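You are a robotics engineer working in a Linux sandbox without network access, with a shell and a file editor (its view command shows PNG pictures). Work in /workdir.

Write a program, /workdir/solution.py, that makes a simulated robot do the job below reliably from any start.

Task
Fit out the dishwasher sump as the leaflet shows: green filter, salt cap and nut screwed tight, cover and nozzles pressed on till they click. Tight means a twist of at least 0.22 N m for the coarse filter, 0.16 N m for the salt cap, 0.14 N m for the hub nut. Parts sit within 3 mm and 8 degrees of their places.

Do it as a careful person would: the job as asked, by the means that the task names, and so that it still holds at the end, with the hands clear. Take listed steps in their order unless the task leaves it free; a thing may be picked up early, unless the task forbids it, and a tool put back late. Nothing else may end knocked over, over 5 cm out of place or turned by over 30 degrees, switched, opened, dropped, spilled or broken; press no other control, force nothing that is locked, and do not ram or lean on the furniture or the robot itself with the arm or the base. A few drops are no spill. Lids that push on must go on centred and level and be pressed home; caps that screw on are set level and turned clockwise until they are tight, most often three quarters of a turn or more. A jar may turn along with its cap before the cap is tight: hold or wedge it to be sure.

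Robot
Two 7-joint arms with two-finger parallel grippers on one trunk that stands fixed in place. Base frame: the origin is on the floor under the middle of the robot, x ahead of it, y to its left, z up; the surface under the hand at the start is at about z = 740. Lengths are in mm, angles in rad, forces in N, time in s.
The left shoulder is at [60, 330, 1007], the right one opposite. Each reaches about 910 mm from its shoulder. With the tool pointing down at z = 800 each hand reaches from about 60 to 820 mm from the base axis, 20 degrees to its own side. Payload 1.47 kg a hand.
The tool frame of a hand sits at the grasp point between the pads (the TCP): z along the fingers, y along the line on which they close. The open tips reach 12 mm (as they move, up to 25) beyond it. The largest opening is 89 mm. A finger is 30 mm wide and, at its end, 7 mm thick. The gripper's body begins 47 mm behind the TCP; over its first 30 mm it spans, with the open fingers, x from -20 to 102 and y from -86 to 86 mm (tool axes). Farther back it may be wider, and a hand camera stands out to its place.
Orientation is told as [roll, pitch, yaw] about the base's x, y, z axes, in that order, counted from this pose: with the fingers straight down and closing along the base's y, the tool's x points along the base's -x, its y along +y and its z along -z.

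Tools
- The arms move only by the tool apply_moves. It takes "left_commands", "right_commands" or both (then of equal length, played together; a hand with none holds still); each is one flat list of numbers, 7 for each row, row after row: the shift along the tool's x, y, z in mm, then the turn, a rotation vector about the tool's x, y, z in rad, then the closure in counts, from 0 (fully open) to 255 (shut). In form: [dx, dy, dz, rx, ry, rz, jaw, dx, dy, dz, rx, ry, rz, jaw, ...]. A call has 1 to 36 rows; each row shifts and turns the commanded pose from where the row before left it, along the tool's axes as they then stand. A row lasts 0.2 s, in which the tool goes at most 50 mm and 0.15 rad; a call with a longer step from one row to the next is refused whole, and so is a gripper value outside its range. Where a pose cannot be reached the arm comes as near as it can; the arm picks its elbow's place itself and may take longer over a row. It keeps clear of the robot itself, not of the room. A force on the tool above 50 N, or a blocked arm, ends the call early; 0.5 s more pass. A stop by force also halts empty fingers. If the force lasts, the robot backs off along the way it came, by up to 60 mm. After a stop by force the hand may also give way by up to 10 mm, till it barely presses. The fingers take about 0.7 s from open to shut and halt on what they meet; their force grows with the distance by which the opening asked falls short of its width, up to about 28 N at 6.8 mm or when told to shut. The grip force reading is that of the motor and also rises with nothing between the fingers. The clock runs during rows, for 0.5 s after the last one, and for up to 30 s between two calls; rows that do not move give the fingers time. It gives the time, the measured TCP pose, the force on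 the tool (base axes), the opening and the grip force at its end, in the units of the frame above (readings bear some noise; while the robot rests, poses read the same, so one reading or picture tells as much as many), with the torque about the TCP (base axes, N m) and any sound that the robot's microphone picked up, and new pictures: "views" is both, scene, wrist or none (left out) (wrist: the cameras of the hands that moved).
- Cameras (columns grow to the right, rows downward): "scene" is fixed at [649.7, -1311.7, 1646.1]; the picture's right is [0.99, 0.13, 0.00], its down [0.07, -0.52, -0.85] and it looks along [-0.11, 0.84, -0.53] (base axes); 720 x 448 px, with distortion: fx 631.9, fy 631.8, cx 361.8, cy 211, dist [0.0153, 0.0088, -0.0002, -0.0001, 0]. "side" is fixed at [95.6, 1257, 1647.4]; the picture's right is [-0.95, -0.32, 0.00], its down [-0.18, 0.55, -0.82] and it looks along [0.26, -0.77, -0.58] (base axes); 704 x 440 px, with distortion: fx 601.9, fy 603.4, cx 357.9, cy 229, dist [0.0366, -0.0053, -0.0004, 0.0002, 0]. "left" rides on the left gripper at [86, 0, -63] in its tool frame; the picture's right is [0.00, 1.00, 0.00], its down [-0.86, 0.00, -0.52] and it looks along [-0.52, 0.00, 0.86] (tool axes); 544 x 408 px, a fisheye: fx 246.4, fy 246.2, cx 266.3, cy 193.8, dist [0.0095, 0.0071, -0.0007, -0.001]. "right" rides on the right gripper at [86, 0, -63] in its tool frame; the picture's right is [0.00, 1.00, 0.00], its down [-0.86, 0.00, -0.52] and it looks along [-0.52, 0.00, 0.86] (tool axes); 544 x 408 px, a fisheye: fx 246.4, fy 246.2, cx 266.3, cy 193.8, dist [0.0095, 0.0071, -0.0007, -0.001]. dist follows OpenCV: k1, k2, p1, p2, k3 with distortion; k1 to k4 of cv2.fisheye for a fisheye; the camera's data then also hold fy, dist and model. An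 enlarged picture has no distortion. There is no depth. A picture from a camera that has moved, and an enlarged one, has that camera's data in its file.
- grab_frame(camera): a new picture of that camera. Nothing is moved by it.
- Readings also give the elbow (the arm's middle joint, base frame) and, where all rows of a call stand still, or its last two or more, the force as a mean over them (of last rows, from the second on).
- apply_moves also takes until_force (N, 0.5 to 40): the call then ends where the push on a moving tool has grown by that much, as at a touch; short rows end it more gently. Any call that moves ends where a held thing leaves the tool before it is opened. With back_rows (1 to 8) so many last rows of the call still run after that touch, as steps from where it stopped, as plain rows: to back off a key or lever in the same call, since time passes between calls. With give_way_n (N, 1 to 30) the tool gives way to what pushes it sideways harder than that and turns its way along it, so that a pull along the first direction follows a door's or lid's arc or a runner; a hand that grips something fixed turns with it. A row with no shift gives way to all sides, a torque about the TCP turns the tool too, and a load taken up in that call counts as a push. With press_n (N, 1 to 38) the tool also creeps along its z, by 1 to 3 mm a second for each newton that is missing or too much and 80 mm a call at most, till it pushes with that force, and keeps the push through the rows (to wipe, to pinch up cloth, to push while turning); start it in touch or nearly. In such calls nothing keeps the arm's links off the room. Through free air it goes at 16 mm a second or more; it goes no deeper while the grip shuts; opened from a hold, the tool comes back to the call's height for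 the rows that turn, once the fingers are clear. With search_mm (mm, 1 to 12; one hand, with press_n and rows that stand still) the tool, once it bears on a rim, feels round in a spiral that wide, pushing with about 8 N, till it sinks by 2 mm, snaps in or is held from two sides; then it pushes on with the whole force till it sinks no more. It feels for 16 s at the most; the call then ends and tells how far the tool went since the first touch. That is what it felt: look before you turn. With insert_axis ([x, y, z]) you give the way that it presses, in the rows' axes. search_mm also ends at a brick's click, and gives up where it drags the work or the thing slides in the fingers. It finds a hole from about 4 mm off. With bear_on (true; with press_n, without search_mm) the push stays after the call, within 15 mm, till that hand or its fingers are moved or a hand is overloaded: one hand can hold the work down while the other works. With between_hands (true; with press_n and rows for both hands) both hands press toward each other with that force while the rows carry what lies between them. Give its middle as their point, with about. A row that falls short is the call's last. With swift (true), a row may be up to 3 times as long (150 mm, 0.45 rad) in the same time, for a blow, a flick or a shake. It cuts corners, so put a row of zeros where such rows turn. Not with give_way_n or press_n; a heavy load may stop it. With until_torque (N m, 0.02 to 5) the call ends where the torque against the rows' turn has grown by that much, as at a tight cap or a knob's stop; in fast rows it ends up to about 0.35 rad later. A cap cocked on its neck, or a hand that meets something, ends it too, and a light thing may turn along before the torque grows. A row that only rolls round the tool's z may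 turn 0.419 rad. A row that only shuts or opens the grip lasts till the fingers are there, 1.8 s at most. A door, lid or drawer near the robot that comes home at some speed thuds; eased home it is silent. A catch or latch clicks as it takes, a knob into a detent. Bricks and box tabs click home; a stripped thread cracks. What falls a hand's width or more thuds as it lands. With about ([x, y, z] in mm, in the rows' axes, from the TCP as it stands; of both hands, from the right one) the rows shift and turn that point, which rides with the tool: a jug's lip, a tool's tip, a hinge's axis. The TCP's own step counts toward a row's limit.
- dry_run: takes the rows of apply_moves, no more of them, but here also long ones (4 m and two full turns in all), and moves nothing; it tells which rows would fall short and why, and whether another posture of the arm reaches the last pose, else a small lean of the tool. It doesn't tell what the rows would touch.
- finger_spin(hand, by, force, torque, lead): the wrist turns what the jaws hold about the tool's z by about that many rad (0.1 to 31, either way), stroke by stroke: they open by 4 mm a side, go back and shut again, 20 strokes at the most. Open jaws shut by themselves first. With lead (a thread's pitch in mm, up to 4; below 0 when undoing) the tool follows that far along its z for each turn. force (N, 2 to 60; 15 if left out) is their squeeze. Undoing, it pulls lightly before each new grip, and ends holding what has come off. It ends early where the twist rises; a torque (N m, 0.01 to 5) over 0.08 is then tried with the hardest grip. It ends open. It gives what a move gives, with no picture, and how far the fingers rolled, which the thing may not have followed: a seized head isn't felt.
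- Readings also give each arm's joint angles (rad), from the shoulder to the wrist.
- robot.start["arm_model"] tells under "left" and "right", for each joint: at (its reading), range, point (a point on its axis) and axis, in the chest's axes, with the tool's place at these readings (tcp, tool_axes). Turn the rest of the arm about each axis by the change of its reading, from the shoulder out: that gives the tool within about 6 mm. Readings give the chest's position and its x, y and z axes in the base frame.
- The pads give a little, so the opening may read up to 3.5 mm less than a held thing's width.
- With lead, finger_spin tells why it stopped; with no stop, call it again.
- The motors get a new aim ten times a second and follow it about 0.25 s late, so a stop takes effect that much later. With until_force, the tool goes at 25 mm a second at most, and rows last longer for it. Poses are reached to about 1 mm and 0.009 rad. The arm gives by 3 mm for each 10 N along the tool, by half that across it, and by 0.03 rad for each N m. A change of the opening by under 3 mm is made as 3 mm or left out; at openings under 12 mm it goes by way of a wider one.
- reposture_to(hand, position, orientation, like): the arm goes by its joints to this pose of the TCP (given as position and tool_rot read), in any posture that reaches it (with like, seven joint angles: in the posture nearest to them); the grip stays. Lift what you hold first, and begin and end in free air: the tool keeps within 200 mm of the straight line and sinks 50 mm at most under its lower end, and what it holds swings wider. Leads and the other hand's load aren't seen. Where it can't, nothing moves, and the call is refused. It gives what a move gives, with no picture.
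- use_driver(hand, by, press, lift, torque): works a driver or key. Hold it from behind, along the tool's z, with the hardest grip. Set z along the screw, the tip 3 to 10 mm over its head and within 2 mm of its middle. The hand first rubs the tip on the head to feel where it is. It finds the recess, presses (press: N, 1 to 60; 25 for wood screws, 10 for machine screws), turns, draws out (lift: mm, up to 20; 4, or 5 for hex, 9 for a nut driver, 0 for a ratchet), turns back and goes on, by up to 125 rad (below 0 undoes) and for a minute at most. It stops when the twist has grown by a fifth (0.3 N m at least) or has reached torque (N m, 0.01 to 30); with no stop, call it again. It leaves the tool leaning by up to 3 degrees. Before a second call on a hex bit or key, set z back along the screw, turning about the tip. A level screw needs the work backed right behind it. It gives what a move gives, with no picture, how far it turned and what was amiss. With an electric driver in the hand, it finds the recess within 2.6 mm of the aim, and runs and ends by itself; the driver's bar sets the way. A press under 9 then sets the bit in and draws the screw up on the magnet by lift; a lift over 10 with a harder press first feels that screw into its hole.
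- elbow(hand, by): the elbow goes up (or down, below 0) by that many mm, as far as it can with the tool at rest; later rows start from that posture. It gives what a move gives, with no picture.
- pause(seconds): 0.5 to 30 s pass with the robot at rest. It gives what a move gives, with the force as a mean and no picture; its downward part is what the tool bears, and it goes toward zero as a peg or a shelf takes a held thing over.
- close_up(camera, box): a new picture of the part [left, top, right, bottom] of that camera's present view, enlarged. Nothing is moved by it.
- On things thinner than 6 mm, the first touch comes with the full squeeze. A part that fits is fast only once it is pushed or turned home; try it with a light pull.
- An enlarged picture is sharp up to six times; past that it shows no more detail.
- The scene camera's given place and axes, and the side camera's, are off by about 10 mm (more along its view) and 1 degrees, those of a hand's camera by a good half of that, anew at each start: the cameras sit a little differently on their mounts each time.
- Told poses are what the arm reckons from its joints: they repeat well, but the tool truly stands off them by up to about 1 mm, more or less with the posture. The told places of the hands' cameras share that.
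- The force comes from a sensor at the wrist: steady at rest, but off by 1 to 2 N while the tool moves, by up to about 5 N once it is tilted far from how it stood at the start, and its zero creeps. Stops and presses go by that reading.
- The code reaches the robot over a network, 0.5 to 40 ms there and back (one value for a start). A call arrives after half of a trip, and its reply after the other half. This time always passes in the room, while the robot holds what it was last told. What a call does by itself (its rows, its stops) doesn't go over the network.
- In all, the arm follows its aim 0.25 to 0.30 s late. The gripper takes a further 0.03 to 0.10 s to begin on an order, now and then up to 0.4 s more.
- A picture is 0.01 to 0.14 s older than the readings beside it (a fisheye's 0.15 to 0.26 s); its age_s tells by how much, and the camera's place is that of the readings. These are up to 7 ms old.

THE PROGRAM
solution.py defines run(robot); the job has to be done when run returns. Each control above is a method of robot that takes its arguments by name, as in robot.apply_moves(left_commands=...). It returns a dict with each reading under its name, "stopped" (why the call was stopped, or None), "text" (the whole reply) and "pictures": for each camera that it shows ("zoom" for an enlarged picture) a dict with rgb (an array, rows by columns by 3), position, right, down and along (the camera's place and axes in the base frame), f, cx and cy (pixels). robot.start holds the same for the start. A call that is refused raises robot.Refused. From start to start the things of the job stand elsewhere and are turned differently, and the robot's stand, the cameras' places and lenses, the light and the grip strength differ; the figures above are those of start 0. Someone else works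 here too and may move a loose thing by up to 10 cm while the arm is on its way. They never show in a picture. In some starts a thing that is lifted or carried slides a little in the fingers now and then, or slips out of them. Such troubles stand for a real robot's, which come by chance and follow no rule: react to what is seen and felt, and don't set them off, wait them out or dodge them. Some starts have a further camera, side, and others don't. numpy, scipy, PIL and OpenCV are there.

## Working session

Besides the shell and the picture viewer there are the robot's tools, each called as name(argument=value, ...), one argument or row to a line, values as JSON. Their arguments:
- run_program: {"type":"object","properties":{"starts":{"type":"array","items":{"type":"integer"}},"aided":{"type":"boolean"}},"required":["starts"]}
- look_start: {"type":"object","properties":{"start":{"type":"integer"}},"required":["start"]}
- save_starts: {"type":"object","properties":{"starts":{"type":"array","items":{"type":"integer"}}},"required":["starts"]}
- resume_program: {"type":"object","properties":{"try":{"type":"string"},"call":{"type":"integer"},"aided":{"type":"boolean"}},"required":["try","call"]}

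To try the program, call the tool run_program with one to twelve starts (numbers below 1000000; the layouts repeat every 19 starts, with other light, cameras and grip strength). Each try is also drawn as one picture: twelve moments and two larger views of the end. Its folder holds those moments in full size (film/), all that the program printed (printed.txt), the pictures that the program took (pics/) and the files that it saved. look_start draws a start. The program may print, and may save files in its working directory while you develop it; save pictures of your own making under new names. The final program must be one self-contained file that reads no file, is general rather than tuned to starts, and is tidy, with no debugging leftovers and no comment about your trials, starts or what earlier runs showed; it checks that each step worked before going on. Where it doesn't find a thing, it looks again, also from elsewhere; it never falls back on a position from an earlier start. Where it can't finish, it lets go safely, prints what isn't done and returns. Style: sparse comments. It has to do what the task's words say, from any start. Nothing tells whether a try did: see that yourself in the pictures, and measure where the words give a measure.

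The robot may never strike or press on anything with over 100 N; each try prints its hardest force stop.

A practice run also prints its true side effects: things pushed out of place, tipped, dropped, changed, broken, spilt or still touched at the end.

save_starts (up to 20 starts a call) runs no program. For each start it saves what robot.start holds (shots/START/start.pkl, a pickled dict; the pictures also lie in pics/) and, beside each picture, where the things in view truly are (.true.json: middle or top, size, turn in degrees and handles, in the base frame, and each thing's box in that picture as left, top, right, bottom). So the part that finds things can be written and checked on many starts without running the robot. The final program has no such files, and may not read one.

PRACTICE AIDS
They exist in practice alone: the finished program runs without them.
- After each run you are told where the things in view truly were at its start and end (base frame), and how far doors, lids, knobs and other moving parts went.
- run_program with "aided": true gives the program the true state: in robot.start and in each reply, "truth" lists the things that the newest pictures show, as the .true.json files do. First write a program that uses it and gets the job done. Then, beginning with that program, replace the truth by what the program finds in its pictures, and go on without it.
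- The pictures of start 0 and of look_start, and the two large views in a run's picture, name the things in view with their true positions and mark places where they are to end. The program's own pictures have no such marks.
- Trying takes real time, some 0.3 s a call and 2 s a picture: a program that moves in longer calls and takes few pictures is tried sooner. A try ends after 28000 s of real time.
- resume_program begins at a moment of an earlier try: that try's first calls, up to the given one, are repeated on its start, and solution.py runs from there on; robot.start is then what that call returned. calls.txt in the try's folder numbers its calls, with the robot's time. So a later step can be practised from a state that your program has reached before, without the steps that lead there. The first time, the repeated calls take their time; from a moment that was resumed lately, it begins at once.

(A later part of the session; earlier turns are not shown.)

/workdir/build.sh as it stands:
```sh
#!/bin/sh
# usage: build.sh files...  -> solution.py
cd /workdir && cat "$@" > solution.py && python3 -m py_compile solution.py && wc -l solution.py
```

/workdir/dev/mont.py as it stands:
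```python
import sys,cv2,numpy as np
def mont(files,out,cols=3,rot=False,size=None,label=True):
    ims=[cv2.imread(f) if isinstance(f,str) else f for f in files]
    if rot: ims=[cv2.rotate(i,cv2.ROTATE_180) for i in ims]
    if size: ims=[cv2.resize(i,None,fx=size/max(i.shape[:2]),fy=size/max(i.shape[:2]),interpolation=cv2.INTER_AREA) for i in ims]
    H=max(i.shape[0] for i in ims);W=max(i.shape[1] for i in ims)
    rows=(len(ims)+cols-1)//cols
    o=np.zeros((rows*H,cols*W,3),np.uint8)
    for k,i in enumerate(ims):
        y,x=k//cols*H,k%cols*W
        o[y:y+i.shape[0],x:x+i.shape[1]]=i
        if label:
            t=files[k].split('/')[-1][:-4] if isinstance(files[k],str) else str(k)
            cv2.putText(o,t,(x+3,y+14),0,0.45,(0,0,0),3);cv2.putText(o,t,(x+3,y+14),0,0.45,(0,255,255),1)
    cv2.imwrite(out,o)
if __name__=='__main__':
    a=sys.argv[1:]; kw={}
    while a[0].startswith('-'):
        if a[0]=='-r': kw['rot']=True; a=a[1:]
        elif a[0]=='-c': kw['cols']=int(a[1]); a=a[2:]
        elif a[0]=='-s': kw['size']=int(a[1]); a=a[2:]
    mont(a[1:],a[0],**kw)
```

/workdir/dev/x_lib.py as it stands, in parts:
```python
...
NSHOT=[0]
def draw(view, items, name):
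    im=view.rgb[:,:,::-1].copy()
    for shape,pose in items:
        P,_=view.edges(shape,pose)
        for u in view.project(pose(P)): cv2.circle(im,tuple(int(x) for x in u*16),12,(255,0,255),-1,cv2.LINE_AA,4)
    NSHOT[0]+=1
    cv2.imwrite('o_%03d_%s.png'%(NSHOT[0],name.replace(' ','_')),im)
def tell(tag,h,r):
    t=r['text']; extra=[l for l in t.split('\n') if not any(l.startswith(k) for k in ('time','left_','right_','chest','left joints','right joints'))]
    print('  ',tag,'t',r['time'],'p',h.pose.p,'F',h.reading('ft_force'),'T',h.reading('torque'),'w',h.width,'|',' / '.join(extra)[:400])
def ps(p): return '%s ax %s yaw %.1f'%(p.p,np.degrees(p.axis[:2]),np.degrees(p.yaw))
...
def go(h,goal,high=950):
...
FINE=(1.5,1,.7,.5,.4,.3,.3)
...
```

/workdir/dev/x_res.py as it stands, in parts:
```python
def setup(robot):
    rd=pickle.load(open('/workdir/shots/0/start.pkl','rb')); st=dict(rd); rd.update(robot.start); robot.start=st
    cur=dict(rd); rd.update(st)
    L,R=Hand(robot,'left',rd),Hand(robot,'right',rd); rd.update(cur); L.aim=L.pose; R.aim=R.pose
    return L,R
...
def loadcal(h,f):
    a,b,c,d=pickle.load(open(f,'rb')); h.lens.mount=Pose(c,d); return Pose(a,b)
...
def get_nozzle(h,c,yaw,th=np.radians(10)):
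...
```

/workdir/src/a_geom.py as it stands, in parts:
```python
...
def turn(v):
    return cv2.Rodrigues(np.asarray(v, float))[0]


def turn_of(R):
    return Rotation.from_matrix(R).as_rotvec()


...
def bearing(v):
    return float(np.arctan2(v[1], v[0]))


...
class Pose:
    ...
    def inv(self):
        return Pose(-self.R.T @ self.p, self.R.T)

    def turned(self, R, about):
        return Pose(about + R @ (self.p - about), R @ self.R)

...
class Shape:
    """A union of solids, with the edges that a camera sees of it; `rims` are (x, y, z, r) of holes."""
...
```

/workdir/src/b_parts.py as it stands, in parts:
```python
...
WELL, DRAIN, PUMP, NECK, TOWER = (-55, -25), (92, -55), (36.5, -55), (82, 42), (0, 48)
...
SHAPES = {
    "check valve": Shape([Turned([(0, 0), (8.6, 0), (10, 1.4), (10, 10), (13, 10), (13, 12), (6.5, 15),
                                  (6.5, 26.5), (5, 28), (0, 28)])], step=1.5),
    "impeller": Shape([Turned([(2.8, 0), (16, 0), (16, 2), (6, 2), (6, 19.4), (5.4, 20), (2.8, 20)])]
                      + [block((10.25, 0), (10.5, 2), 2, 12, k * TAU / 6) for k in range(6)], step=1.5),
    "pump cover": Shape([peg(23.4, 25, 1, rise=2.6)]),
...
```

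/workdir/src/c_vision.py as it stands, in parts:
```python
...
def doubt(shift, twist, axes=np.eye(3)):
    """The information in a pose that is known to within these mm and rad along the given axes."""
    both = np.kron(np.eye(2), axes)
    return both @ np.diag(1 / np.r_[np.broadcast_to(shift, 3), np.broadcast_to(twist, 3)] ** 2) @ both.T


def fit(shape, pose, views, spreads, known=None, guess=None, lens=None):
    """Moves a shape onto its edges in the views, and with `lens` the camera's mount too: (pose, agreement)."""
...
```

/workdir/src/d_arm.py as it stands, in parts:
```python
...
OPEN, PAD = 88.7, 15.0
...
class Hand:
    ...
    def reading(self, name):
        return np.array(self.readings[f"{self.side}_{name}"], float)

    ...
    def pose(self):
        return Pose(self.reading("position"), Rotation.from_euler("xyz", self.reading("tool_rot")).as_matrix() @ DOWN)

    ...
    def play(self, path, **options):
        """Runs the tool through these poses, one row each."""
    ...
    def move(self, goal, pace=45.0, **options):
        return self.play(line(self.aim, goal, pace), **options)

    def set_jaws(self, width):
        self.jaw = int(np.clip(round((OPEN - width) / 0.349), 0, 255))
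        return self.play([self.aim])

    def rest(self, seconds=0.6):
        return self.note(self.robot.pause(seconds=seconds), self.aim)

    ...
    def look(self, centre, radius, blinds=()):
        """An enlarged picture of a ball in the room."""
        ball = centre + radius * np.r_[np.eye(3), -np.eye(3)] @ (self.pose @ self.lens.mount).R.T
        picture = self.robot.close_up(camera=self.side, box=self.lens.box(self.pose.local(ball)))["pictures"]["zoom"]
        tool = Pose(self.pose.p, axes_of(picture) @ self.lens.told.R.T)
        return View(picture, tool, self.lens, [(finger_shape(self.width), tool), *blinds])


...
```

```bash
cd /workdir && cat > dev/x2.py <<'E'
def steer(L,goal,dz,gain=0.5):
    e=(goal.p-L.pose.p)*[1,1,0]; a=L.aim+(gain*e*(np.abs(e)>0.15)+dz*Z)
    r=L.play([a]); L.aim=a; return r
def run(robot):
    L,R=setup(robot); L=R; R.jaw=134
    sump=loadcal(R,'/workdir/runs/013_start0/cal_right.pkl'); L.set_jaws(OPEN)
    arm=sump@Pose((*TOWER,105)); N=SHAPES['nozzle']
    global inhand
    def inhand(h,name,held):
        v=h.look((h.pose@held)(N.centre),N.radius+5)
        p,a=fit(N,v.tool@held,[v],(2,)+FINE,doubt((.05,.5,2),(.02,.1,.04),v.tool.R)); new=v.tool.inv()@p
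        print('   in hand',new(N.centre),'moved',new(N.centre)-held(N.centre),np.degrees(turn_of(new.R@held.R.T)),'agree %.2f'%a); return new
    held=get_nozzle(L,(494,-160,757),-167,np.radians(4))
    seat=arm@Pose((95,0,7)); b=0.1
    def aim():
        goal=seat@held.inv(); return goal.turned(turn((b-bearing(goal.axis))*Z),seat.p)
    goal=aim(); HOLE=Shape([],[(0,0,9,5.2)])
    go(L,goal+26*Z+[-65,0,0],960); L.rest(); v1=L.look(seat.p+9*Z,25,[(N,L.pose@held)]); held=inhand(L,'',held)
    L.move(goal+30*Z+[5,0,0]); L.rest(); v2=L.look(seat.p+9*Z,25,[(N,L.pose@held)])
    seat,s=fit(HOLE,seat,[v1,v2],(3,2,2)+FINE,doubt(4,.005)); print('hole',ps(sump.inv()@seat),s)
    for off in [(0,0),(.7,0),(-.7,0),(0,.7),(0,-.7),(1.3,0),(-1.3,0),(0,1.3),(0,-1.3),(-2,0),(2,0),(0,2),(0,-2)]:
        goal=aim(); g=goal+[*off,0]
        L.move(g+17*Z,10); at=None
        for k in range(20):
            r=steer(L,g,-1.5 if k<6 else -2); e=L.pose.p-goal.p
            if e[2]>8: at=e
            if 'heard' in r['text'] or L.reading('ft_force')[2]>3: break
        print(off,'entry',at,'end',e,L.reading('ft_force'))
        L.move(L.aim+10*Z,3); L.move(goal+30*Z+[5,0,0],10); L.rest(); v=L.look(seat.p+9*Z,25,[(N,L.pose@held)])
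        new,s=fit(HOLE,seat,[v],(3,2,2)+FINE,doubt((4,4,.01),.001)); p,a=fit(N,v.tool@held,[v],FINE,doubt((.05,.5,2),(.02,.1,.04),v.tool.R))
        print('      hole moved',new.p-seat.p,round(s,2)); seat=new
E
./build.sh src/a_geom.py src/b_parts.py src/c_vision.py src/d_arm.py dev/x_lib.py dev/x_res.py dev/x2.py
```

```text
735 solution.py
```

resume_program(
  try="016_start0",
  call=450,
)

```text
start 0: the program ran to its end; ended at 767 s after 209 calls; force stops 0; side effects: sump jet is still touched; picture: runs/029_start0/film.png
truly, at the start (base frame, mm): dishwasher sump middle [515.0, 110.0, 805.0], turned -90.0 degrees; pump impeller middle [676.0, 383.0, 758.0], turned 147.0 degrees; check valve middle [649.0, 221.0, 754.0], turned 51.0 degrees; sieve plate middle [626.0, 493.0, 764.0], turned -82.0 degrees; fine filter middle [508.0, 548.0, 778.0], turned -13.0 degrees; bearing ring middle [524.0, -235.0, 757.0], turned -94.0 degrees; spare spray arm middle [539.0, -348.0, 756.0], turned 16.0 degrees; pump cover middle [529.0, 288.0, 757.0], turned 19.0 degrees; coarse filter middle [499.0, 429.0, 778.0], turned -89.0 degrees; salt cap middle [351.0, 430.0, 756.0], turned 144.0 degrees; hub nut middle [650.0, -142.0, 756.0], turned -112.0 degrees; orange nozzle middle [352.0, -96.0, 749.0], turned 29.0 degrees; teal nozzle middle [444.0, -60.0, 749.0], turned 103.0 degrees; teal nozzle middle [526.0, -45.0, 749.0], turned -3.0 degrees; teal nozzle middle [498.0, -159.0, 757.0], turned -150.0 degrees; teal nozzle middle [378.0, -37.0, 749.0], turned 153.0 degrees
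truly, at the end (base frame, mm): dishwasher sump middle [516.0, 110.0, 805.0], turned -90.0 degrees; check valve middle [473.0, 19.0, 804.0], turned 50.0 degrees; sieve plate middle [503.0, 165.0, 809.0], turned -90.0 degrees; fine filter middle [503.0, 165.0, 784.0], turned -2.0 degrees; spare spray arm middle [576.0, 111.0, 853.0], turned -84.0 degrees; pump cover middle [473.0, 74.0, 813.0], turned 17.0 degrees; coarse filter middle [503.0, 165.0, 804.0], turned -79.0 degrees; salt cap middle [570.0, 28.0, 809.0], turned -86.0 degrees; hub nut middle [576.0, 110.0, 870.0], turned -102.0 degrees; orange nozzle middle [352.0, -95.0, 749.0], turned 29.0 degrees; teal nozzle middle [444.0, -60.0, 749.0], turned 103.0 degrees; teal nozzle middle [526.0, -45.0, 749.0], turned -3.0 degrees; teal nozzle middle [582.0, 12.0, 894.0], turned 150.0 degrees; teal nozzle middle [378.0, -37.0, 749.0], turned 153.0 degrees; orange nozzle middle [321.0, 30.0, 749.0], turned -35.0 degrees; spare sump leaflet middle [829.0, 54.0, 873.0], turned -99.0 degrees
nozzle at [ 496.8  -170.08  757.26] ax [-13.29  55.73] yaw 13.5 agree 0.75
   descend t 600.7 p [ 490.7 -144.4  774.1] F [-0.3 -0.4  0.1] T [ 0.05 -0.04 -0.03] w 30.4 | 
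   closed t 601.7 p [ 490.8 -144.3  774.1] F [-0.2 -0.3  0.1] T [ 0.04 -0.03 -0.03] w 17.7 | 
   in hand [-14.28   0.25  16.08] moved [ 0.01  0.42 -1.83] [0.   0.17 0.03] agree 0.76
   in hand [-14.26   0.26  15.99] moved [ 0.01  0.01 -0.09] [-0.   -0.01 -0.01] agree 0.76
hole [ 95.36  46.84 112.49] ax [ 0.04 -0.5 ] yaw 0.0 0.9023476700820937
(0, 0) entry [-0.6  -0.3   8.06] end [0.2  0.2  4.46] [-1.1 -1.5  4. ]
      hole moved [2.04 0.12 0.  ] 0.95
(0.7, 0) entry [0.67 0.29 8.26] end [1.57 0.19 4.36] [-1.2 -1.9  5.1]
      hole moved [-2.77 -0.27  0.  ] 0.25
(-0.7, 0) entry [-0.56  0.26  8.46] end [-0.76 -0.24  4.26] [-0.9 -1.3  4.8]
      hole moved [-0.66 -1.01  0.  ] 0.23
(0, 0.7) entry [-0.4   0.57  8.56] end [0.8  1.17 4.46] [-1.5 -1.1  5.2]
      hole moved [-0.35 -1.   -0.  ] 0.23
(0, -0.7) entry [-0.75 -0.83  8.36] end [ 0.35 -0.93  4.56] [-1.1 -1.2  3.7]
      hole moved [-0.44  0.04 -0.  ] 0.23
(1.3, 0) entry [ 1.98 -0.27  8.36] end [ 1.18 -0.37  4.46] [-1.3 -1.3  3.8]
      hole moved [-0.36  0.59 -0.  ] 0.22
(-1.3, 0) entry [-0.36  0.04  8.06] end [-1.06 -0.16  4.26] [-1.4 -1.3  4. ]
      hole moved [ 0.34  0.02 -0.  ] 0.21
(0, 1.3) entry [0.2  1.22 8.86] end [0.6  1.32 4.66] [-0.4 -0.8  3.5]
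      hole moved [-0.35 -0.85 -0.  ] 0.21
(0, -1.3) entry [-0.06 -1.04  8.56] end [ 0.34 -1.24  4.36] [-1.4 -1.1  3.3]
      hole moved [ 0.51 -0.22 -0.  ] 0.23
(-2, 0) entry [-1.76 -1.32  8.15] end [-2.06 -0.12  4.75] [-1.2 -1.3  3.2]
      hole moved [ 0.02 -0.2  -0.  ] 0.22
(2, 0) entry [ 1.91 -0.22  8.45] end [3.01 0.18 4.35] [-1.  -1.7  3.5]
      hole moved [ 0.2  -0.52 -0.  ] 0.23
(0, 2) entry [-0.09  1.9   9.15] end [0.51 1.9  4.65] [-1.4 -1.2  3.6]
      hole moved [ 0.9   0.43 -0.  ] 0.23
(0, -2) entry [ 0.61 -2.93  8.75] end [ 0.31 -2.03  4.35] [-1.5 -1.4  3.7]
      hole moved [ 0.54  0.11 -0.  ] 0.21
```

```bash
cd /workdir && head -12 runs/029_start0/printed.txt | cut -c1-150
```

```text
nozzle at [ 496.8  -170.08  757.26] ax [-13.29  55.73] yaw 13.5 agree 0.75
   descend t 600.7 p [ 490.7 -144.4  774.1] F [-0.3 -0.4  0.1] T [ 0.05 -0.04 -0.03] w 30.4 | 
   closed t 601.7 p [ 490.8 -144.3  774.1] F [-0.2 -0.3  0.1] T [ 0.04 -0.03 -0.03] w 17.7 | 
   in hand [-14.28   0.25  16.08] moved [ 0.01  0.42 -1.83] [0.   0.17 0.03] agree 0.76
   in hand [-14.26   0.26  15.99] moved [ 0.01  0.01 -0.09] [-0.   -0.01 -0.01] agree 0.76
hole [ 95.36  46.84 112.49] ax [ 0.04 -0.5 ] yaw 0.0 0.9023476700820937
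(0, 0) entry [-0.6  -0.3   8.06] end [0.2  0.2  4.46] [-1.1 -1.5  4. ]
      hole moved [2.04 0.12 0.  ] 0.95
(0.7, 0) entry [0.67 0.29 8.26] end [1.57 0.19 4.36] [-1.2 -1.9  5.1]
      hole moved [-2.77 -0.27  0.  ] 0.25
(-0.7, 0) entry [-0.56  0.26  8.46] end [-0.76 -0.24  4.26] [-0.9 -1.3  4.8]
      hole moved [-0.66 -1.01  0.  ] 0.23
```

```bash
cd /workdir && grep -n -i -A3 "cover" runs/01[0-2]_start0/printed.txt | grep -i -E "down|press|off" | cut -c1-230 | head; grep -h -B3 -A2 heard runs/0{09,10,11,12}_start0/printed.txt | cut -c1-220 | head -14; grep -n close_up runs/029_start0/calls.txt | head -8; sed -n 468,484p runs/029_start0/calls.txt
```

```text
   in hand [-0.47  0.28 21.47] moved [ 0.09 -0.09  0.02] [-0.13  0.24 -0.7 ] agree 0.62 w 47.3 F [-0.1  0.3 -0.2]
   down t 113.2 p [472.3  73.7 839.4] F [-0.3  0.7 -0.1] T [-0.03 -0.01  0.  ] w 46.8 | stopped in row 6 (left hand): the force on the tool changed by as much as was asked; the commanded pose now lies on the row's line, 
    off [-0.17 -0.34  6.68]
   press t 114.8 p [471.8  73.4 825.2] F [-10.8   4.9  18.1] T [0.19 0.36 0.09] w 46.8 | heard: snap
    off [-0.67 -0.64 -7.52]
   seated [ 35.92 -55.64  60.44] ax [ 4.91 -1.03] yaw 91.4 0.53
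4:4 5.7 s close_up
7:7 8.5 s close_up
10:10 11.4 s close_up
13:13 14.2 s close_up
16:16 18.3 s close_up
19:19 20.8 s close_up
23:23 25.7 s close_up
28:28 31.0 s close_up
468 605.3 s apply_moves
469 608.4 s reposture_to
470 611.3 s reposture_to
471 612.3 s apply_moves
472 613.4 s pause
473 613.5 s close_up
474 613.5 s close_up
475 615.3 s apply_moves
476 616.5 s pause
477 616.5 s close_up
478 618.3 s apply_moves
479 619.1 s apply_moves
480 619.9 s apply_moves
481 620.6 s apply_moves
482 621.4 s apply_moves
483 622.1 s apply_moves
484 622.9 s apply_moves
```

```bash
cd /workdir && python3 - <<'E'
s=open('dev/x2.py').read()
a=s.index("    for off in [")
s=s[:a]+"""    goal=aim(); L.move(goal+17*Z,10); shot=[13,10.5,6]
    def snap(tag):
        pic=robot.start['pictures']['scene']; P=seat.p+12*Z+[-3,0,-14]; d=P-pic['position']; u=pic['f']*np.array([d@pic['right'],d@pic['down']])/(d@pic['along'])+[pic['cx'],pic['cy']]
        z=robot.close_up(camera='scene',box=[int(u[0]-60),int(u[1]-37),int(u[0]+60),int(u[1]+37)])['pictures']['zoom']; NSHOT[0]+=1; cv2.imwrite('s_%03d_%s.png'%(NSHOT[0],tag),z['rgb'][:,:,::-1])
        draw(L.look(seat.p+9*Z,18),[(HOLE,seat)],tag)
    for k in range(20):
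        r=steer(L,goal,-1.5); e=L.pose.p-goal.p; F=L.reading('ft_force'); print(e,F)
        if shot and e[2]<shot[0]: shot.pop(0); snap('%.1f'%e[2])
        if F[2]>6: break
    snap('end')
"""
open('dev/x2.py','w').write(s)
E
./build.sh src/a_geom.py src/b_parts.py src/c_vision.py src/d_arm.py dev/x_lib.py dev/x_res.py dev/x2.py
```

```text
734 solution.py
```

resume_program(
  try="016_start0",
  call=450,
)

```text
start 0: the program ran to its end; ended at 628 s after 48 calls; force stops 0; side effects: sump jet is still touched; picture: runs/030_start0/film.png
truly, at the start (base frame, mm): dishwasher sump middle [515.0, 110.0, 805.0], turned -90.0 degrees; pump impeller middle [676.0, 383.0, 758.0], turned 147.0 degrees; check valve middle [649.0, 221.0, 754.0], turned 51.0 degrees; sieve plate middle [626.0, 493.0, 764.0], turned -82.0 degrees; fine filter middle [508.0, 548.0, 778.0], turned -13.0 degrees; bearing ring middle [524.0, -235.0, 757.0], turned -94.0 degrees; spare spray arm middle [539.0, -348.0, 756.0], turned 16.0 degrees; pump cover middle [529.0, 288.0, 757.0], turned 19.0 degrees; coarse filter middle [499.0, 429.0, 778.0], turned -89.0 degrees; salt cap middle [351.0, 430.0, 756.0], turned 144.0 degrees; hub nut middle [650.0, -142.0, 756.0], turned -112.0 degrees; orange nozzle middle [352.0, -96.0, 749.0], turned 29.0 degrees; teal nozzle middle [444.0, -60.0, 749.0], turned 103.0 degrees; teal nozzle middle [526.0, -45.0, 749.0], turned -3.0 degrees; teal nozzle middle [498.0, -159.0, 757.0], turned -150.0 degrees; teal nozzle middle [378.0, -37.0, 749.0], turned 153.0 degrees
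truly, at the end (base frame, mm): dishwasher sump middle [516.0, 110.0, 805.0], turned -90.0 degrees; check valve middle [473.0, 19.0, 804.0], turned 50.0 degrees; sieve plate middle [503.0, 165.0, 809.0], turned -90.0 degrees; fine filter middle [503.0, 165.0, 784.0], turned -2.0 degrees; spare spray arm middle [576.0, 110.0, 853.0], turned -91.0 degrees; pump cover middle [473.0, 74.0, 813.0], turned 17.0 degrees; coarse filter middle [503.0, 165.0, 804.0], turned -79.0 degrees; salt cap middle [570.0, 28.0, 809.0], turned -86.0 degrees; hub nut middle [576.0, 110.0, 870.0], turned -102.0 degrees; orange nozzle middle [352.0, -96.0, 749.0], turned 29.0 degrees; teal nozzle middle [444.0, -60.0, 749.0], turned 103.0 degrees; teal nozzle middle [526.0, -45.0, 749.0], turned -3.0 degrees; teal nozzle middle [576.0, 15.0, 867.0], turned 147.0 degrees; teal nozzle middle [378.0, -37.0, 749.0], turned 153.0 degrees; orange nozzle middle [321.0, 30.0, 749.0], turned -35.0 degrees; spare sump leaflet middle [829.0, 54.0, 873.0], turned -99.0 degrees
nozzle at [ 496.92 -170.    757.46] ax [-13.2   55.76] yaw 13.3 agree 0.77
   descend t 601.7 p [ 491.3 -143.4  775.4] F [-0.3 -0.4  0. ] T [ 0.05 -0.03 -0.03] w 30.4 | 
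   closed t 602.9 p [ 491.2 -143.4  775.3] F [-0.2 -0.4  0.2] T [ 0.05 -0.03 -0.02] w 17.7 | 
   in hand [-14.83   0.23  16.97] moved [ 0.01  0.8  -2.02] [ 0.1  -0.33  0.22] agree 0.78
   in hand [-14.81   0.27  16.96] moved [ 0.02  0.05 -0.02] [-0.01  0.18 -0.37] agree 0.75
hole [ 95.33  46.53 112.84] ax [ 0.03 -0.44] yaw 0.0 0.9530640999547799
[ 0.25 -0.16 16.13] [-0.7 -0.6  0.1]
[ 0.05 -0.06 14.03] [-0.9 -0.6  0. ]
[ 0.15 -0.16 12.73] [-0.9 -0.8  0.1]
[ 0.05 -0.16 11.23] [-0.9 -0.5  0.4]
[-0.05  0.04  9.43] [-0.8 -0.6  0.1]
[ 0.05 -0.06  8.53] [-0.9 -0.6  0. ]
[ 0.15 -0.06  6.63] [-0.8 -0.7  0.2]
[-0.85 -0.26  5.63] [-0.7 -0.8  0.3]
[0.05 0.04 4.63] [-0.8 -0.5  1.9]
[0.35 0.04 4.13] [-1.2 -0.9  3.7]
[0.25 0.24 3.73] [-0.9 -1.   5.2]
[0.35 0.24 3.43] [-1.2 -1.3  6.9]
```

```bash
cd /workdir && ./py dev/mont.py -c 4 -s 440 /tmp/m.png runs/030_start0/s_* runs/030_start0/o_00[3-9]*
```

```text
(no output)
```

View /tmp/m.png

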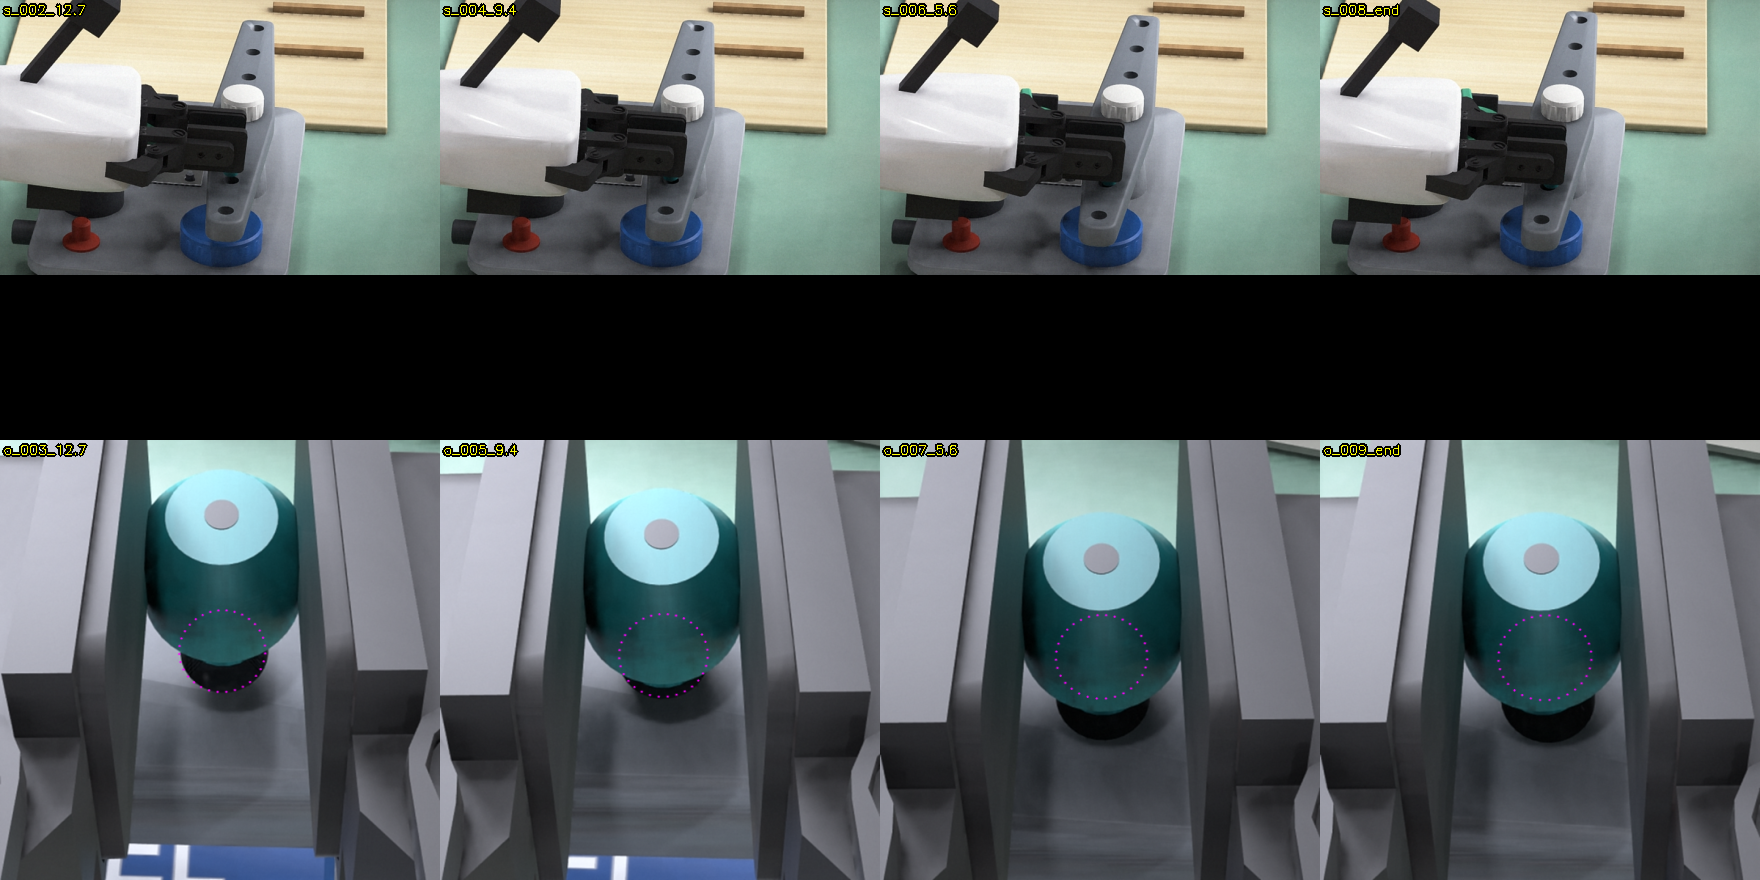

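```bash
cd /workdir && sed -n 476,486p runs/030_start0/calls.txt; cat > dev/x2.py <<'E'
def run(robot):
    L,R=setup(robot); L=R; R.jaw=255
    N=SHAPES['nozzle']; c=L.pose((-14.8,0,17))
    def snap(tag):
        pic=robot.start['pictures']['scene']; P=c+[-3,0,-14]; d=P-pic['position']; u=pic['f']*np.array([d@pic['right'],d@pic['down']])/(d@pic['along'])+[pic['cx'],pic['cy']]
        z=robot.close_up(camera='scene',box=[int(u[0]-60),int(u[1]-37),int(u[0]+60),int(u[1]+37)])['pictures']['zoom']; NSHOT[0]+=1; cv2.imwrite('s_%03d_%s.png'%(NSHOT[0],tag),z['rgb'][60:300,240:480,::-1])
        draw(L.look(c,22),[],tag)
    snap('before')
    tell('open',L,L.set_jaws(22)); L.rest(); snap('open')
    L.move(L.aim+30*Z,10); L.rest(); snap('up')
E
./build.sh src/a_geom.py src/b_parts.py src/c_vision.py src/d_arm.py dev/x_lib.py dev/x_res.py dev/x2.py
```

```text
476 617.7 s pause
477 617.7 s close_up
478 618.8 s apply_moves
479 619.5 s apply_moves
480 620.3 s apply_moves
481 621.0 s apply_moves
482 621.1 s close_up
483 621.1 s close_up
484 621.9 s apply_moves
485 622.7 s apply_moves
486 622.7 s close_up
714 solution.py
```

resume_program(
  try="030_start0",
  call=485,
)

```text
start 0: the program ran to its end; ended at 627 s after 10 calls; force stops 0; side effects: none; picture: runs/031_start0/film.png
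truly, at the start (base frame, mm): dishwasher sump middle [515.0, 110.0, 805.0], turned -90.0 degrees; pump impeller middle [676.0, 383.0, 758.0], turned 147.0 degrees; check valve middle [649.0, 221.0, 754.0], turned 51.0 degrees; sieve plate middle [626.0, 493.0, 764.0], turned -82.0 degrees; fine filter middle [508.0, 548.0, 778.0], turned -13.0 degrees; bearing ring middle [524.0, -235.0, 757.0], turned -94.0 degrees; spare spray arm middle [539.0, -348.0, 756.0], turned 16.0 degrees; pump cover middle [529.0, 288.0, 757.0], turned 19.0 degrees; coarse filter middle [499.0, 429.0, 778.0], turned -89.0 degrees; salt cap middle [351.0, 430.0, 756.0], turned 144.0 degrees; hub nut middle [650.0, -142.0, 756.0], turned -112.0 degrees; orange nozzle middle [352.0, -96.0, 749.0], turned 29.0 degrees; teal nozzle middle [444.0, -60.0, 749.0], turned 103.0 degrees; teal nozzle middle [526.0, -45.0, 749.0], turned -3.0 degrees; teal nozzle middle [498.0, -159.0, 757.0], turned -150.0 degrees; teal nozzle middle [378.0, -37.0, 749.0], turned 153.0 degrees
truly, at the end (base frame, mm): dishwasher sump middle [516.0, 110.0, 805.0], turned -90.0 degrees; check valve middle [473.0, 19.0, 804.0], turned 50.0 degrees; sieve plate middle [503.0, 165.0, 809.0], turned -90.0 degrees; fine filter middle [503.0, 165.0, 784.0], turned -2.0 degrees; spare spray arm middle [576.0, 110.0, 853.0], turned -91.0 degrees; pump cover middle [473.0, 74.0, 813.0], turned 17.0 degrees; coarse filter middle [503.0, 165.0, 804.0], turned -79.0 degrees; salt cap middle [570.0, 28.0, 809.0], turned -86.0 degrees; hub nut middle [576.0, 110.0, 870.0], turned -102.0 degrees; orange nozzle middle [352.0, -96.0, 749.0], turned 29.0 degrees; teal nozzle middle [444.0, -60.0, 749.0], turned 103.0 degrees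; teal nozzle middle [526.0, -45.0, 749.0], turned -3.0 degrees; teal nozzle middle [575.0, 12.0, 868.0], turned 155.0 degrees; teal nozzle middle [378.0, -37.0, 749.0], turned 153.0 degrees; orange nozzle middle [321.0, 30.0, 749.0], turned -35.0 degrees; spare sump leaflet middle [829.0, 54.0, 873.0], turned -99.0 degrees
   open t 623.8 p [558.8  14.  889.7] F [-0.8 -0.8  0.1] T [0.   0.02 0.06] w 22.4 |
```

```bash
cd /workdir && ./py dev/mont.py -c 3 -s 440 /tmp/m.png runs/031_start0/s_* runs/031_start0/o_*
```

```text
(no output)
```

View /tmp/m.png

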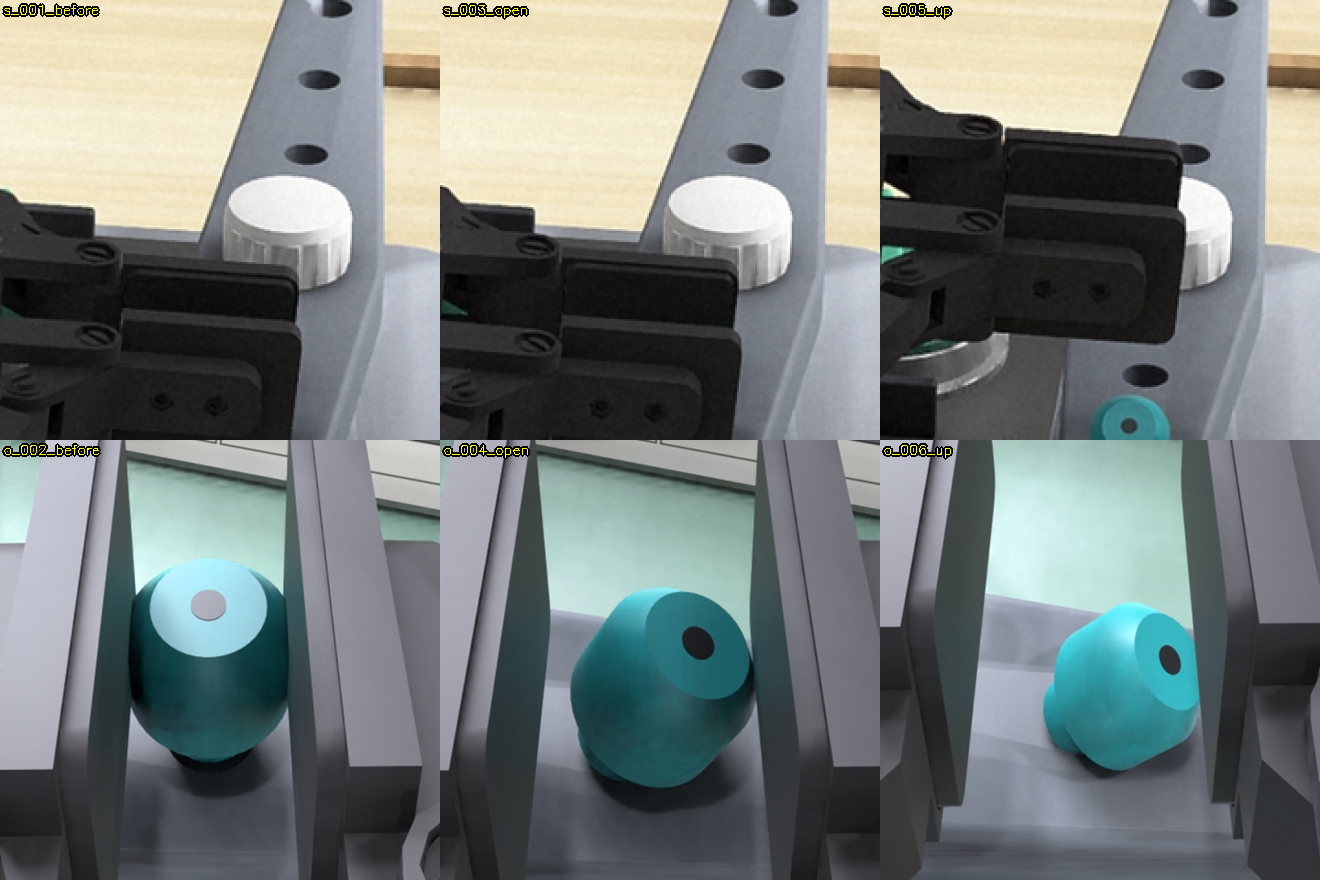

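```bash
cd /workdir && python3 - <<'E'
s=open('dev/x2.py').read()
a=s.index("    snap('before')")
s=s[:a].replace("[60:300,240:480,::-1]","[130:370,240:480,::-1]")+"""    z0=L.pose.p.copy()
    r=L.move(L.aim+-26*Z,5,until_force=16); print(L.pose.p-z0+12.7*Z); tell('push',L,r); snap('pushed')
    if 'heard' not in r['text']:
        r=L.play([L.aim]*5,press_n=16,insert_axis=(-L.aim.R[2]).tolist()); print(L.pose.p-z0+12.7*Z); tell('press',L,r); snap('pressed')
"""
open('dev/x2.py','w').write(s)
E
./build.sh src/a_geom.py src/b_parts.py src/c_vision.py src/d_arm.py dev/x_lib.py dev/x_res.py dev/x2.py
```

```text
715 solution.py
```

resume_program(
  try="030_start0",
  call=481,
)

```text
start 0: the program ran to its end; ended at 625 s after 6 calls; force stops 0; side effects: sump jet is still touched; picture: runs/032_start0/film.png
truly, at the start (base frame, mm): dishwasher sump middle [515.0, 110.0, 805.0], turned -90.0 degrees; pump impeller middle [676.0, 383.0, 758.0], turned 147.0 degrees; check valve middle [649.0, 221.0, 754.0], turned 51.0 degrees; sieve plate middle [626.0, 493.0, 764.0], turned -82.0 degrees; fine filter middle [508.0, 548.0, 778.0], turned -13.0 degrees; bearing ring middle [524.0, -235.0, 757.0], turned -94.0 degrees; spare spray arm middle [539.0, -348.0, 756.0], turned 16.0 degrees; pump cover middle [529.0, 288.0, 757.0], turned 19.0 degrees; coarse filter middle [499.0, 429.0, 778.0], turned -89.0 degrees; salt cap middle [351.0, 430.0, 756.0], turned 144.0 degrees; hub nut middle [650.0, -142.0, 756.0], turned -112.0 degrees; orange nozzle middle [352.0, -96.0, 749.0], turned 29.0 degrees; teal nozzle middle [444.0, -60.0, 749.0], turned 103.0 degrees; teal nozzle middle [526.0, -45.0, 749.0], turned -3.0 degrees; teal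 nozzle middle [498.0, -159.0, 757.0], turned -150.0 degrees; teal nozzle middle [378.0, -37.0, 749.0], turned 153.0 degrees
truly, at the end (base frame, mm): dishwasher sump middle [516.0, 110.0, 805.0], turned -90.0 degrees; check valve middle [473.0, 19.0, 804.0], turned 50.0 degrees; sieve plate middle [503.0, 165.0, 809.0], turned -90.0 degrees; fine filter middle [503.0, 165.0, 784.0], turned -2.0 degrees; spare spray arm middle [576.0, 110.0, 853.0], turned -92.0 degrees; pump cover middle [473.0, 74.0, 813.0], turned 17.0 degrees; coarse filter middle [503.0, 165.0, 804.0], turned -79.0 degrees; salt cap middle [570.0, 28.0, 809.0], turned -86.0 degrees; hub nut middle [576.0, 110.0, 870.0], turned -102.0 degrees; orange nozzle middle [352.0, -96.0, 749.0], turned 29.0 degrees; teal nozzle middle [444.0, -60.0, 749.0], turned 103.0 degrees; teal nozzle middle [526.0, -45.0, 749.0], turned -3.0 degrees; teal nozzle middle [578.0, 15.0, 866.0], turned 148.0 degrees; teal nozzle middle [378.0, -37.0, 749.0], turned 153.0 degrees; orange nozzle middle [321.0, 30.0, 749.0], turned -35.0 degrees; spare sump leaflet middle [829.0, 54.0, 873.0], turned -99.0 degrees
[ 1.1 -0.1  3.7]
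   push t 622.9 p [559.9  13.9 884. ] F [-0.7 -1.   2.9] T [ 0.02 -0.05  0.07] w 17.7 | stopped in row 6 (right hand): the force on the tool changed by as much as was asked; the commanded pose now lies on the row's line, as far along as the tool got
[ 2.3 -0.2  1.8]
   press t 624.5 p [561.1  13.8 882.1] F [-2.4 -3.3 15.2] T [ 0.02 -0.19  0.01] w 17.7 |
```

```bash
cd /workdir && ./py dev/mont.py -c 4 -s 400 /tmp/m.png runs/032_start0/s_* runs/032_start0/o_*
```

```text
(no output)
```

View /tmp/m.png

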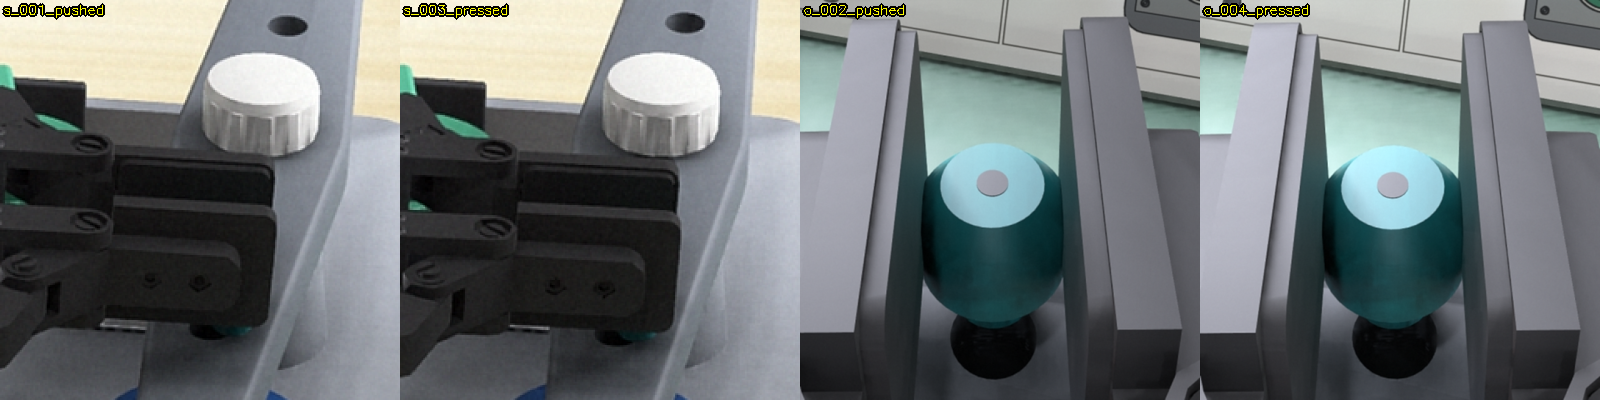

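```bash
cd /workdir && cat > dev/x2.py <<'E'
def steer(L,goal,dz,gain=0.5):
    e=(goal.p-L.pose.p)*[1,1,0]; a=L.aim+(gain*e*(np.abs(e)>0.15)+dz*Z)
    r=L.play([a]); L.aim=a; return r
def run(robot):
    L,R=setup(robot); L=R; R.jaw=255; loadcal(R,'/workdir/runs/013_start0/cal_right.pkl')
    N=SHAPES['nozzle'];  HOLE=Shape([],[(0,0,9,5.2)])
    goal=L.pose+[-0.15,0.16,-12.73]; seat=Pose(goal((-14.81,0.27,16.96))-11*Z); held=goal.inv()@seat
    def snap(tag):
        pic=robot.start['pictures']['scene']; P=seat.p+12*Z+[-3,0,-14]; d=P-pic['position']; u=pic['f']*np.array([d@pic['right'],d@pic['down']])/(d@pic['along'])+[pic['cx'],pic['cy']]
        z=robot.close_up(camera='scene',box=[int(u[0]-60),int(u[1]-37),int(u[0]+60),int(u[1]+37)])['pictures']['zoom']; NSHOT[0]+=1; cv2.imwrite('s_%03d_%s.png'%(NSHOT[0],tag),z['rgb'][220:340,300:420,::-1])
        draw(L.look(seat.p+9*Z,18),[(HOLE,seat)],tag)
    seat=seat+[0,-40,0]; goal=seat@held.inv()
    L.move(goal+30*Z+[5,0,0],10); L.rest(); v=L.look(seat.p+9*Z,25,[(N,L.pose@held)])
    new,s=fit(HOLE,seat,[v],(3,2,2)+FINE,doubt((4,4,.01),.001)); print(new.p-seat.p,s); seat=new; goal=seat@held.inv()
    L.move(goal+17*Z,10); shot=[13,10.5,7]
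    for k in range(24):
        r=steer(L,goal,-1.5); e=L.pose.p-goal.p; F=L.reading('ft_force'); print(e,F)
        if shot and e[2]<shot[0]: shot.pop(0); snap('%.1f'%e[2])
        if F[2]>4: break
    snap('end')
E
./build.sh src/a_geom.py src/b_parts.py src/c_vision.py src/d_arm.py dev/x_lib.py dev/x_res.py dev/x2.py
```

```text
724 solution.py
```

resume_program(
  try="030_start0",
  call=481,
)

```text
start 0: the program ran to its end; ended at 640 s after 30 calls; force stops 0; side effects: sump jet is still touched; picture: runs/033_start0/film.png
truly, at the start (base frame, mm): dishwasher sump middle [515.0, 110.0, 805.0], turned -90.0 degrees; pump impeller middle [676.0, 383.0, 758.0], turned 147.0 degrees; check valve middle [649.0, 221.0, 754.0], turned 51.0 degrees; sieve plate middle [626.0, 493.0, 764.0], turned -82.0 degrees; fine filter middle [508.0, 548.0, 778.0], turned -13.0 degrees; bearing ring middle [524.0, -235.0, 757.0], turned -94.0 degrees; spare spray arm middle [539.0, -348.0, 756.0], turned 16.0 degrees; pump cover middle [529.0, 288.0, 757.0], turned 19.0 degrees; coarse filter middle [499.0, 429.0, 778.0], turned -89.0 degrees; salt cap middle [351.0, 430.0, 756.0], turned 144.0 degrees; hub nut middle [650.0, -142.0, 756.0], turned -112.0 degrees; orange nozzle middle [352.0, -96.0, 749.0], turned 29.0 degrees; teal nozzle middle [444.0, -60.0, 749.0], turned 103.0 degrees; teal nozzle middle [526.0, -45.0, 749.0], turned -3.0 degrees; teal nozzle middle [498.0, -159.0, 757.0], turned -150.0 degrees; teal nozzle middle [378.0, -37.0, 749.0], turned 153.0 degrees
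truly, at the end (base frame, mm): dishwasher sump middle [516.0, 110.0, 805.0], turned -90.0 degrees; check valve middle [473.0, 19.0, 804.0], turned 50.0 degrees; sieve plate middle [503.0, 165.0, 809.0], turned -90.0 degrees; fine filter middle [503.0, 165.0, 784.0], turned -2.0 degrees; spare spray arm middle [576.0, 110.0, 853.0], turned -90.0 degrees; pump cover middle [473.0, 74.0, 813.0], turned 17.0 degrees; coarse filter middle [503.0, 165.0, 804.0], turned -79.0 degrees; salt cap middle [570.0, 28.0, 809.0], turned -86.0 degrees; hub nut middle [576.0, 110.0, 870.0], turned -102.0 degrees; orange nozzle middle [352.0, -96.0, 749.0], turned 29.0 degrees; teal nozzle middle [444.0, -60.0, 749.0], turned 103.0 degrees; teal nozzle middle [526.0, -45.0, 749.0], turned -3.0 degrees; teal nozzle middle [576.0, -25.0, 856.0], turned 148.0 degrees; teal nozzle middle [378.0, -37.0, 749.0], turned 153.0 degrees; orange nozzle middle [321.0, 30.0, 749.0], turned -35.0 degrees; nozzle board middle [513.0, -240.0, 749.0], turned -94.0 degrees
[ 0.15 -0.35  0.  ] 0.938352151403407
[ 0.31 -0.01 16.13] [-0.8 -0.7 -0.1]
[ 0.01  0.39 14.73] [-1.  -0.7  0. ]
[ 0.21  0.39 12.63] [-0.9 -0.6  0. ]
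[ 0.21  0.29 11.53] [-1.  -0.6  0. ]
[-0.89 -0.11  9.23] [-0.9 -0.6  0. ]
[0.01 0.19 7.83] [-0.9 -0.6 -0.1]
[0.31 0.09 6.73] [-0.9 -0.6  0.1]
[0.21 0.19 5.13] [-0.8 -0.7  0.1]
[0.21 0.29 3.73] [-0.9 -0.8 -0.1]
[0.21 0.29 2.43] [-0.7 -0.6 -0.1]
[-0.19 -0.11 -0.17] [-0.8 -0.6  0.1]
[ 0.11 -0.31 -0.97] [-0.9 -0.6  0. ]
[ 0.21 -0.11 -2.07] [-0.9 -0.7  0.2]
[ 0.01 -0.21 -4.27] [-0.9 -0.7  0.1]
[ 0.31 -0.11 -5.07] [-0.8 -0.9  0.5]
[-0.69 -0.11 -6.37] [-0.8 -1.1  2. ]
[-0.29 -0.01 -7.07] [-0.8 -1.2  3.4]
[ 0.21  0.09 -7.57] [-1.1 -1.6  4.8]
```

```bash
cd /workdir && ./py dev/mont.py -c 4 -s 400 /tmp/m.png runs/033_start0/s_* runs/033_start0/o_*
```

```text
(no output)
```

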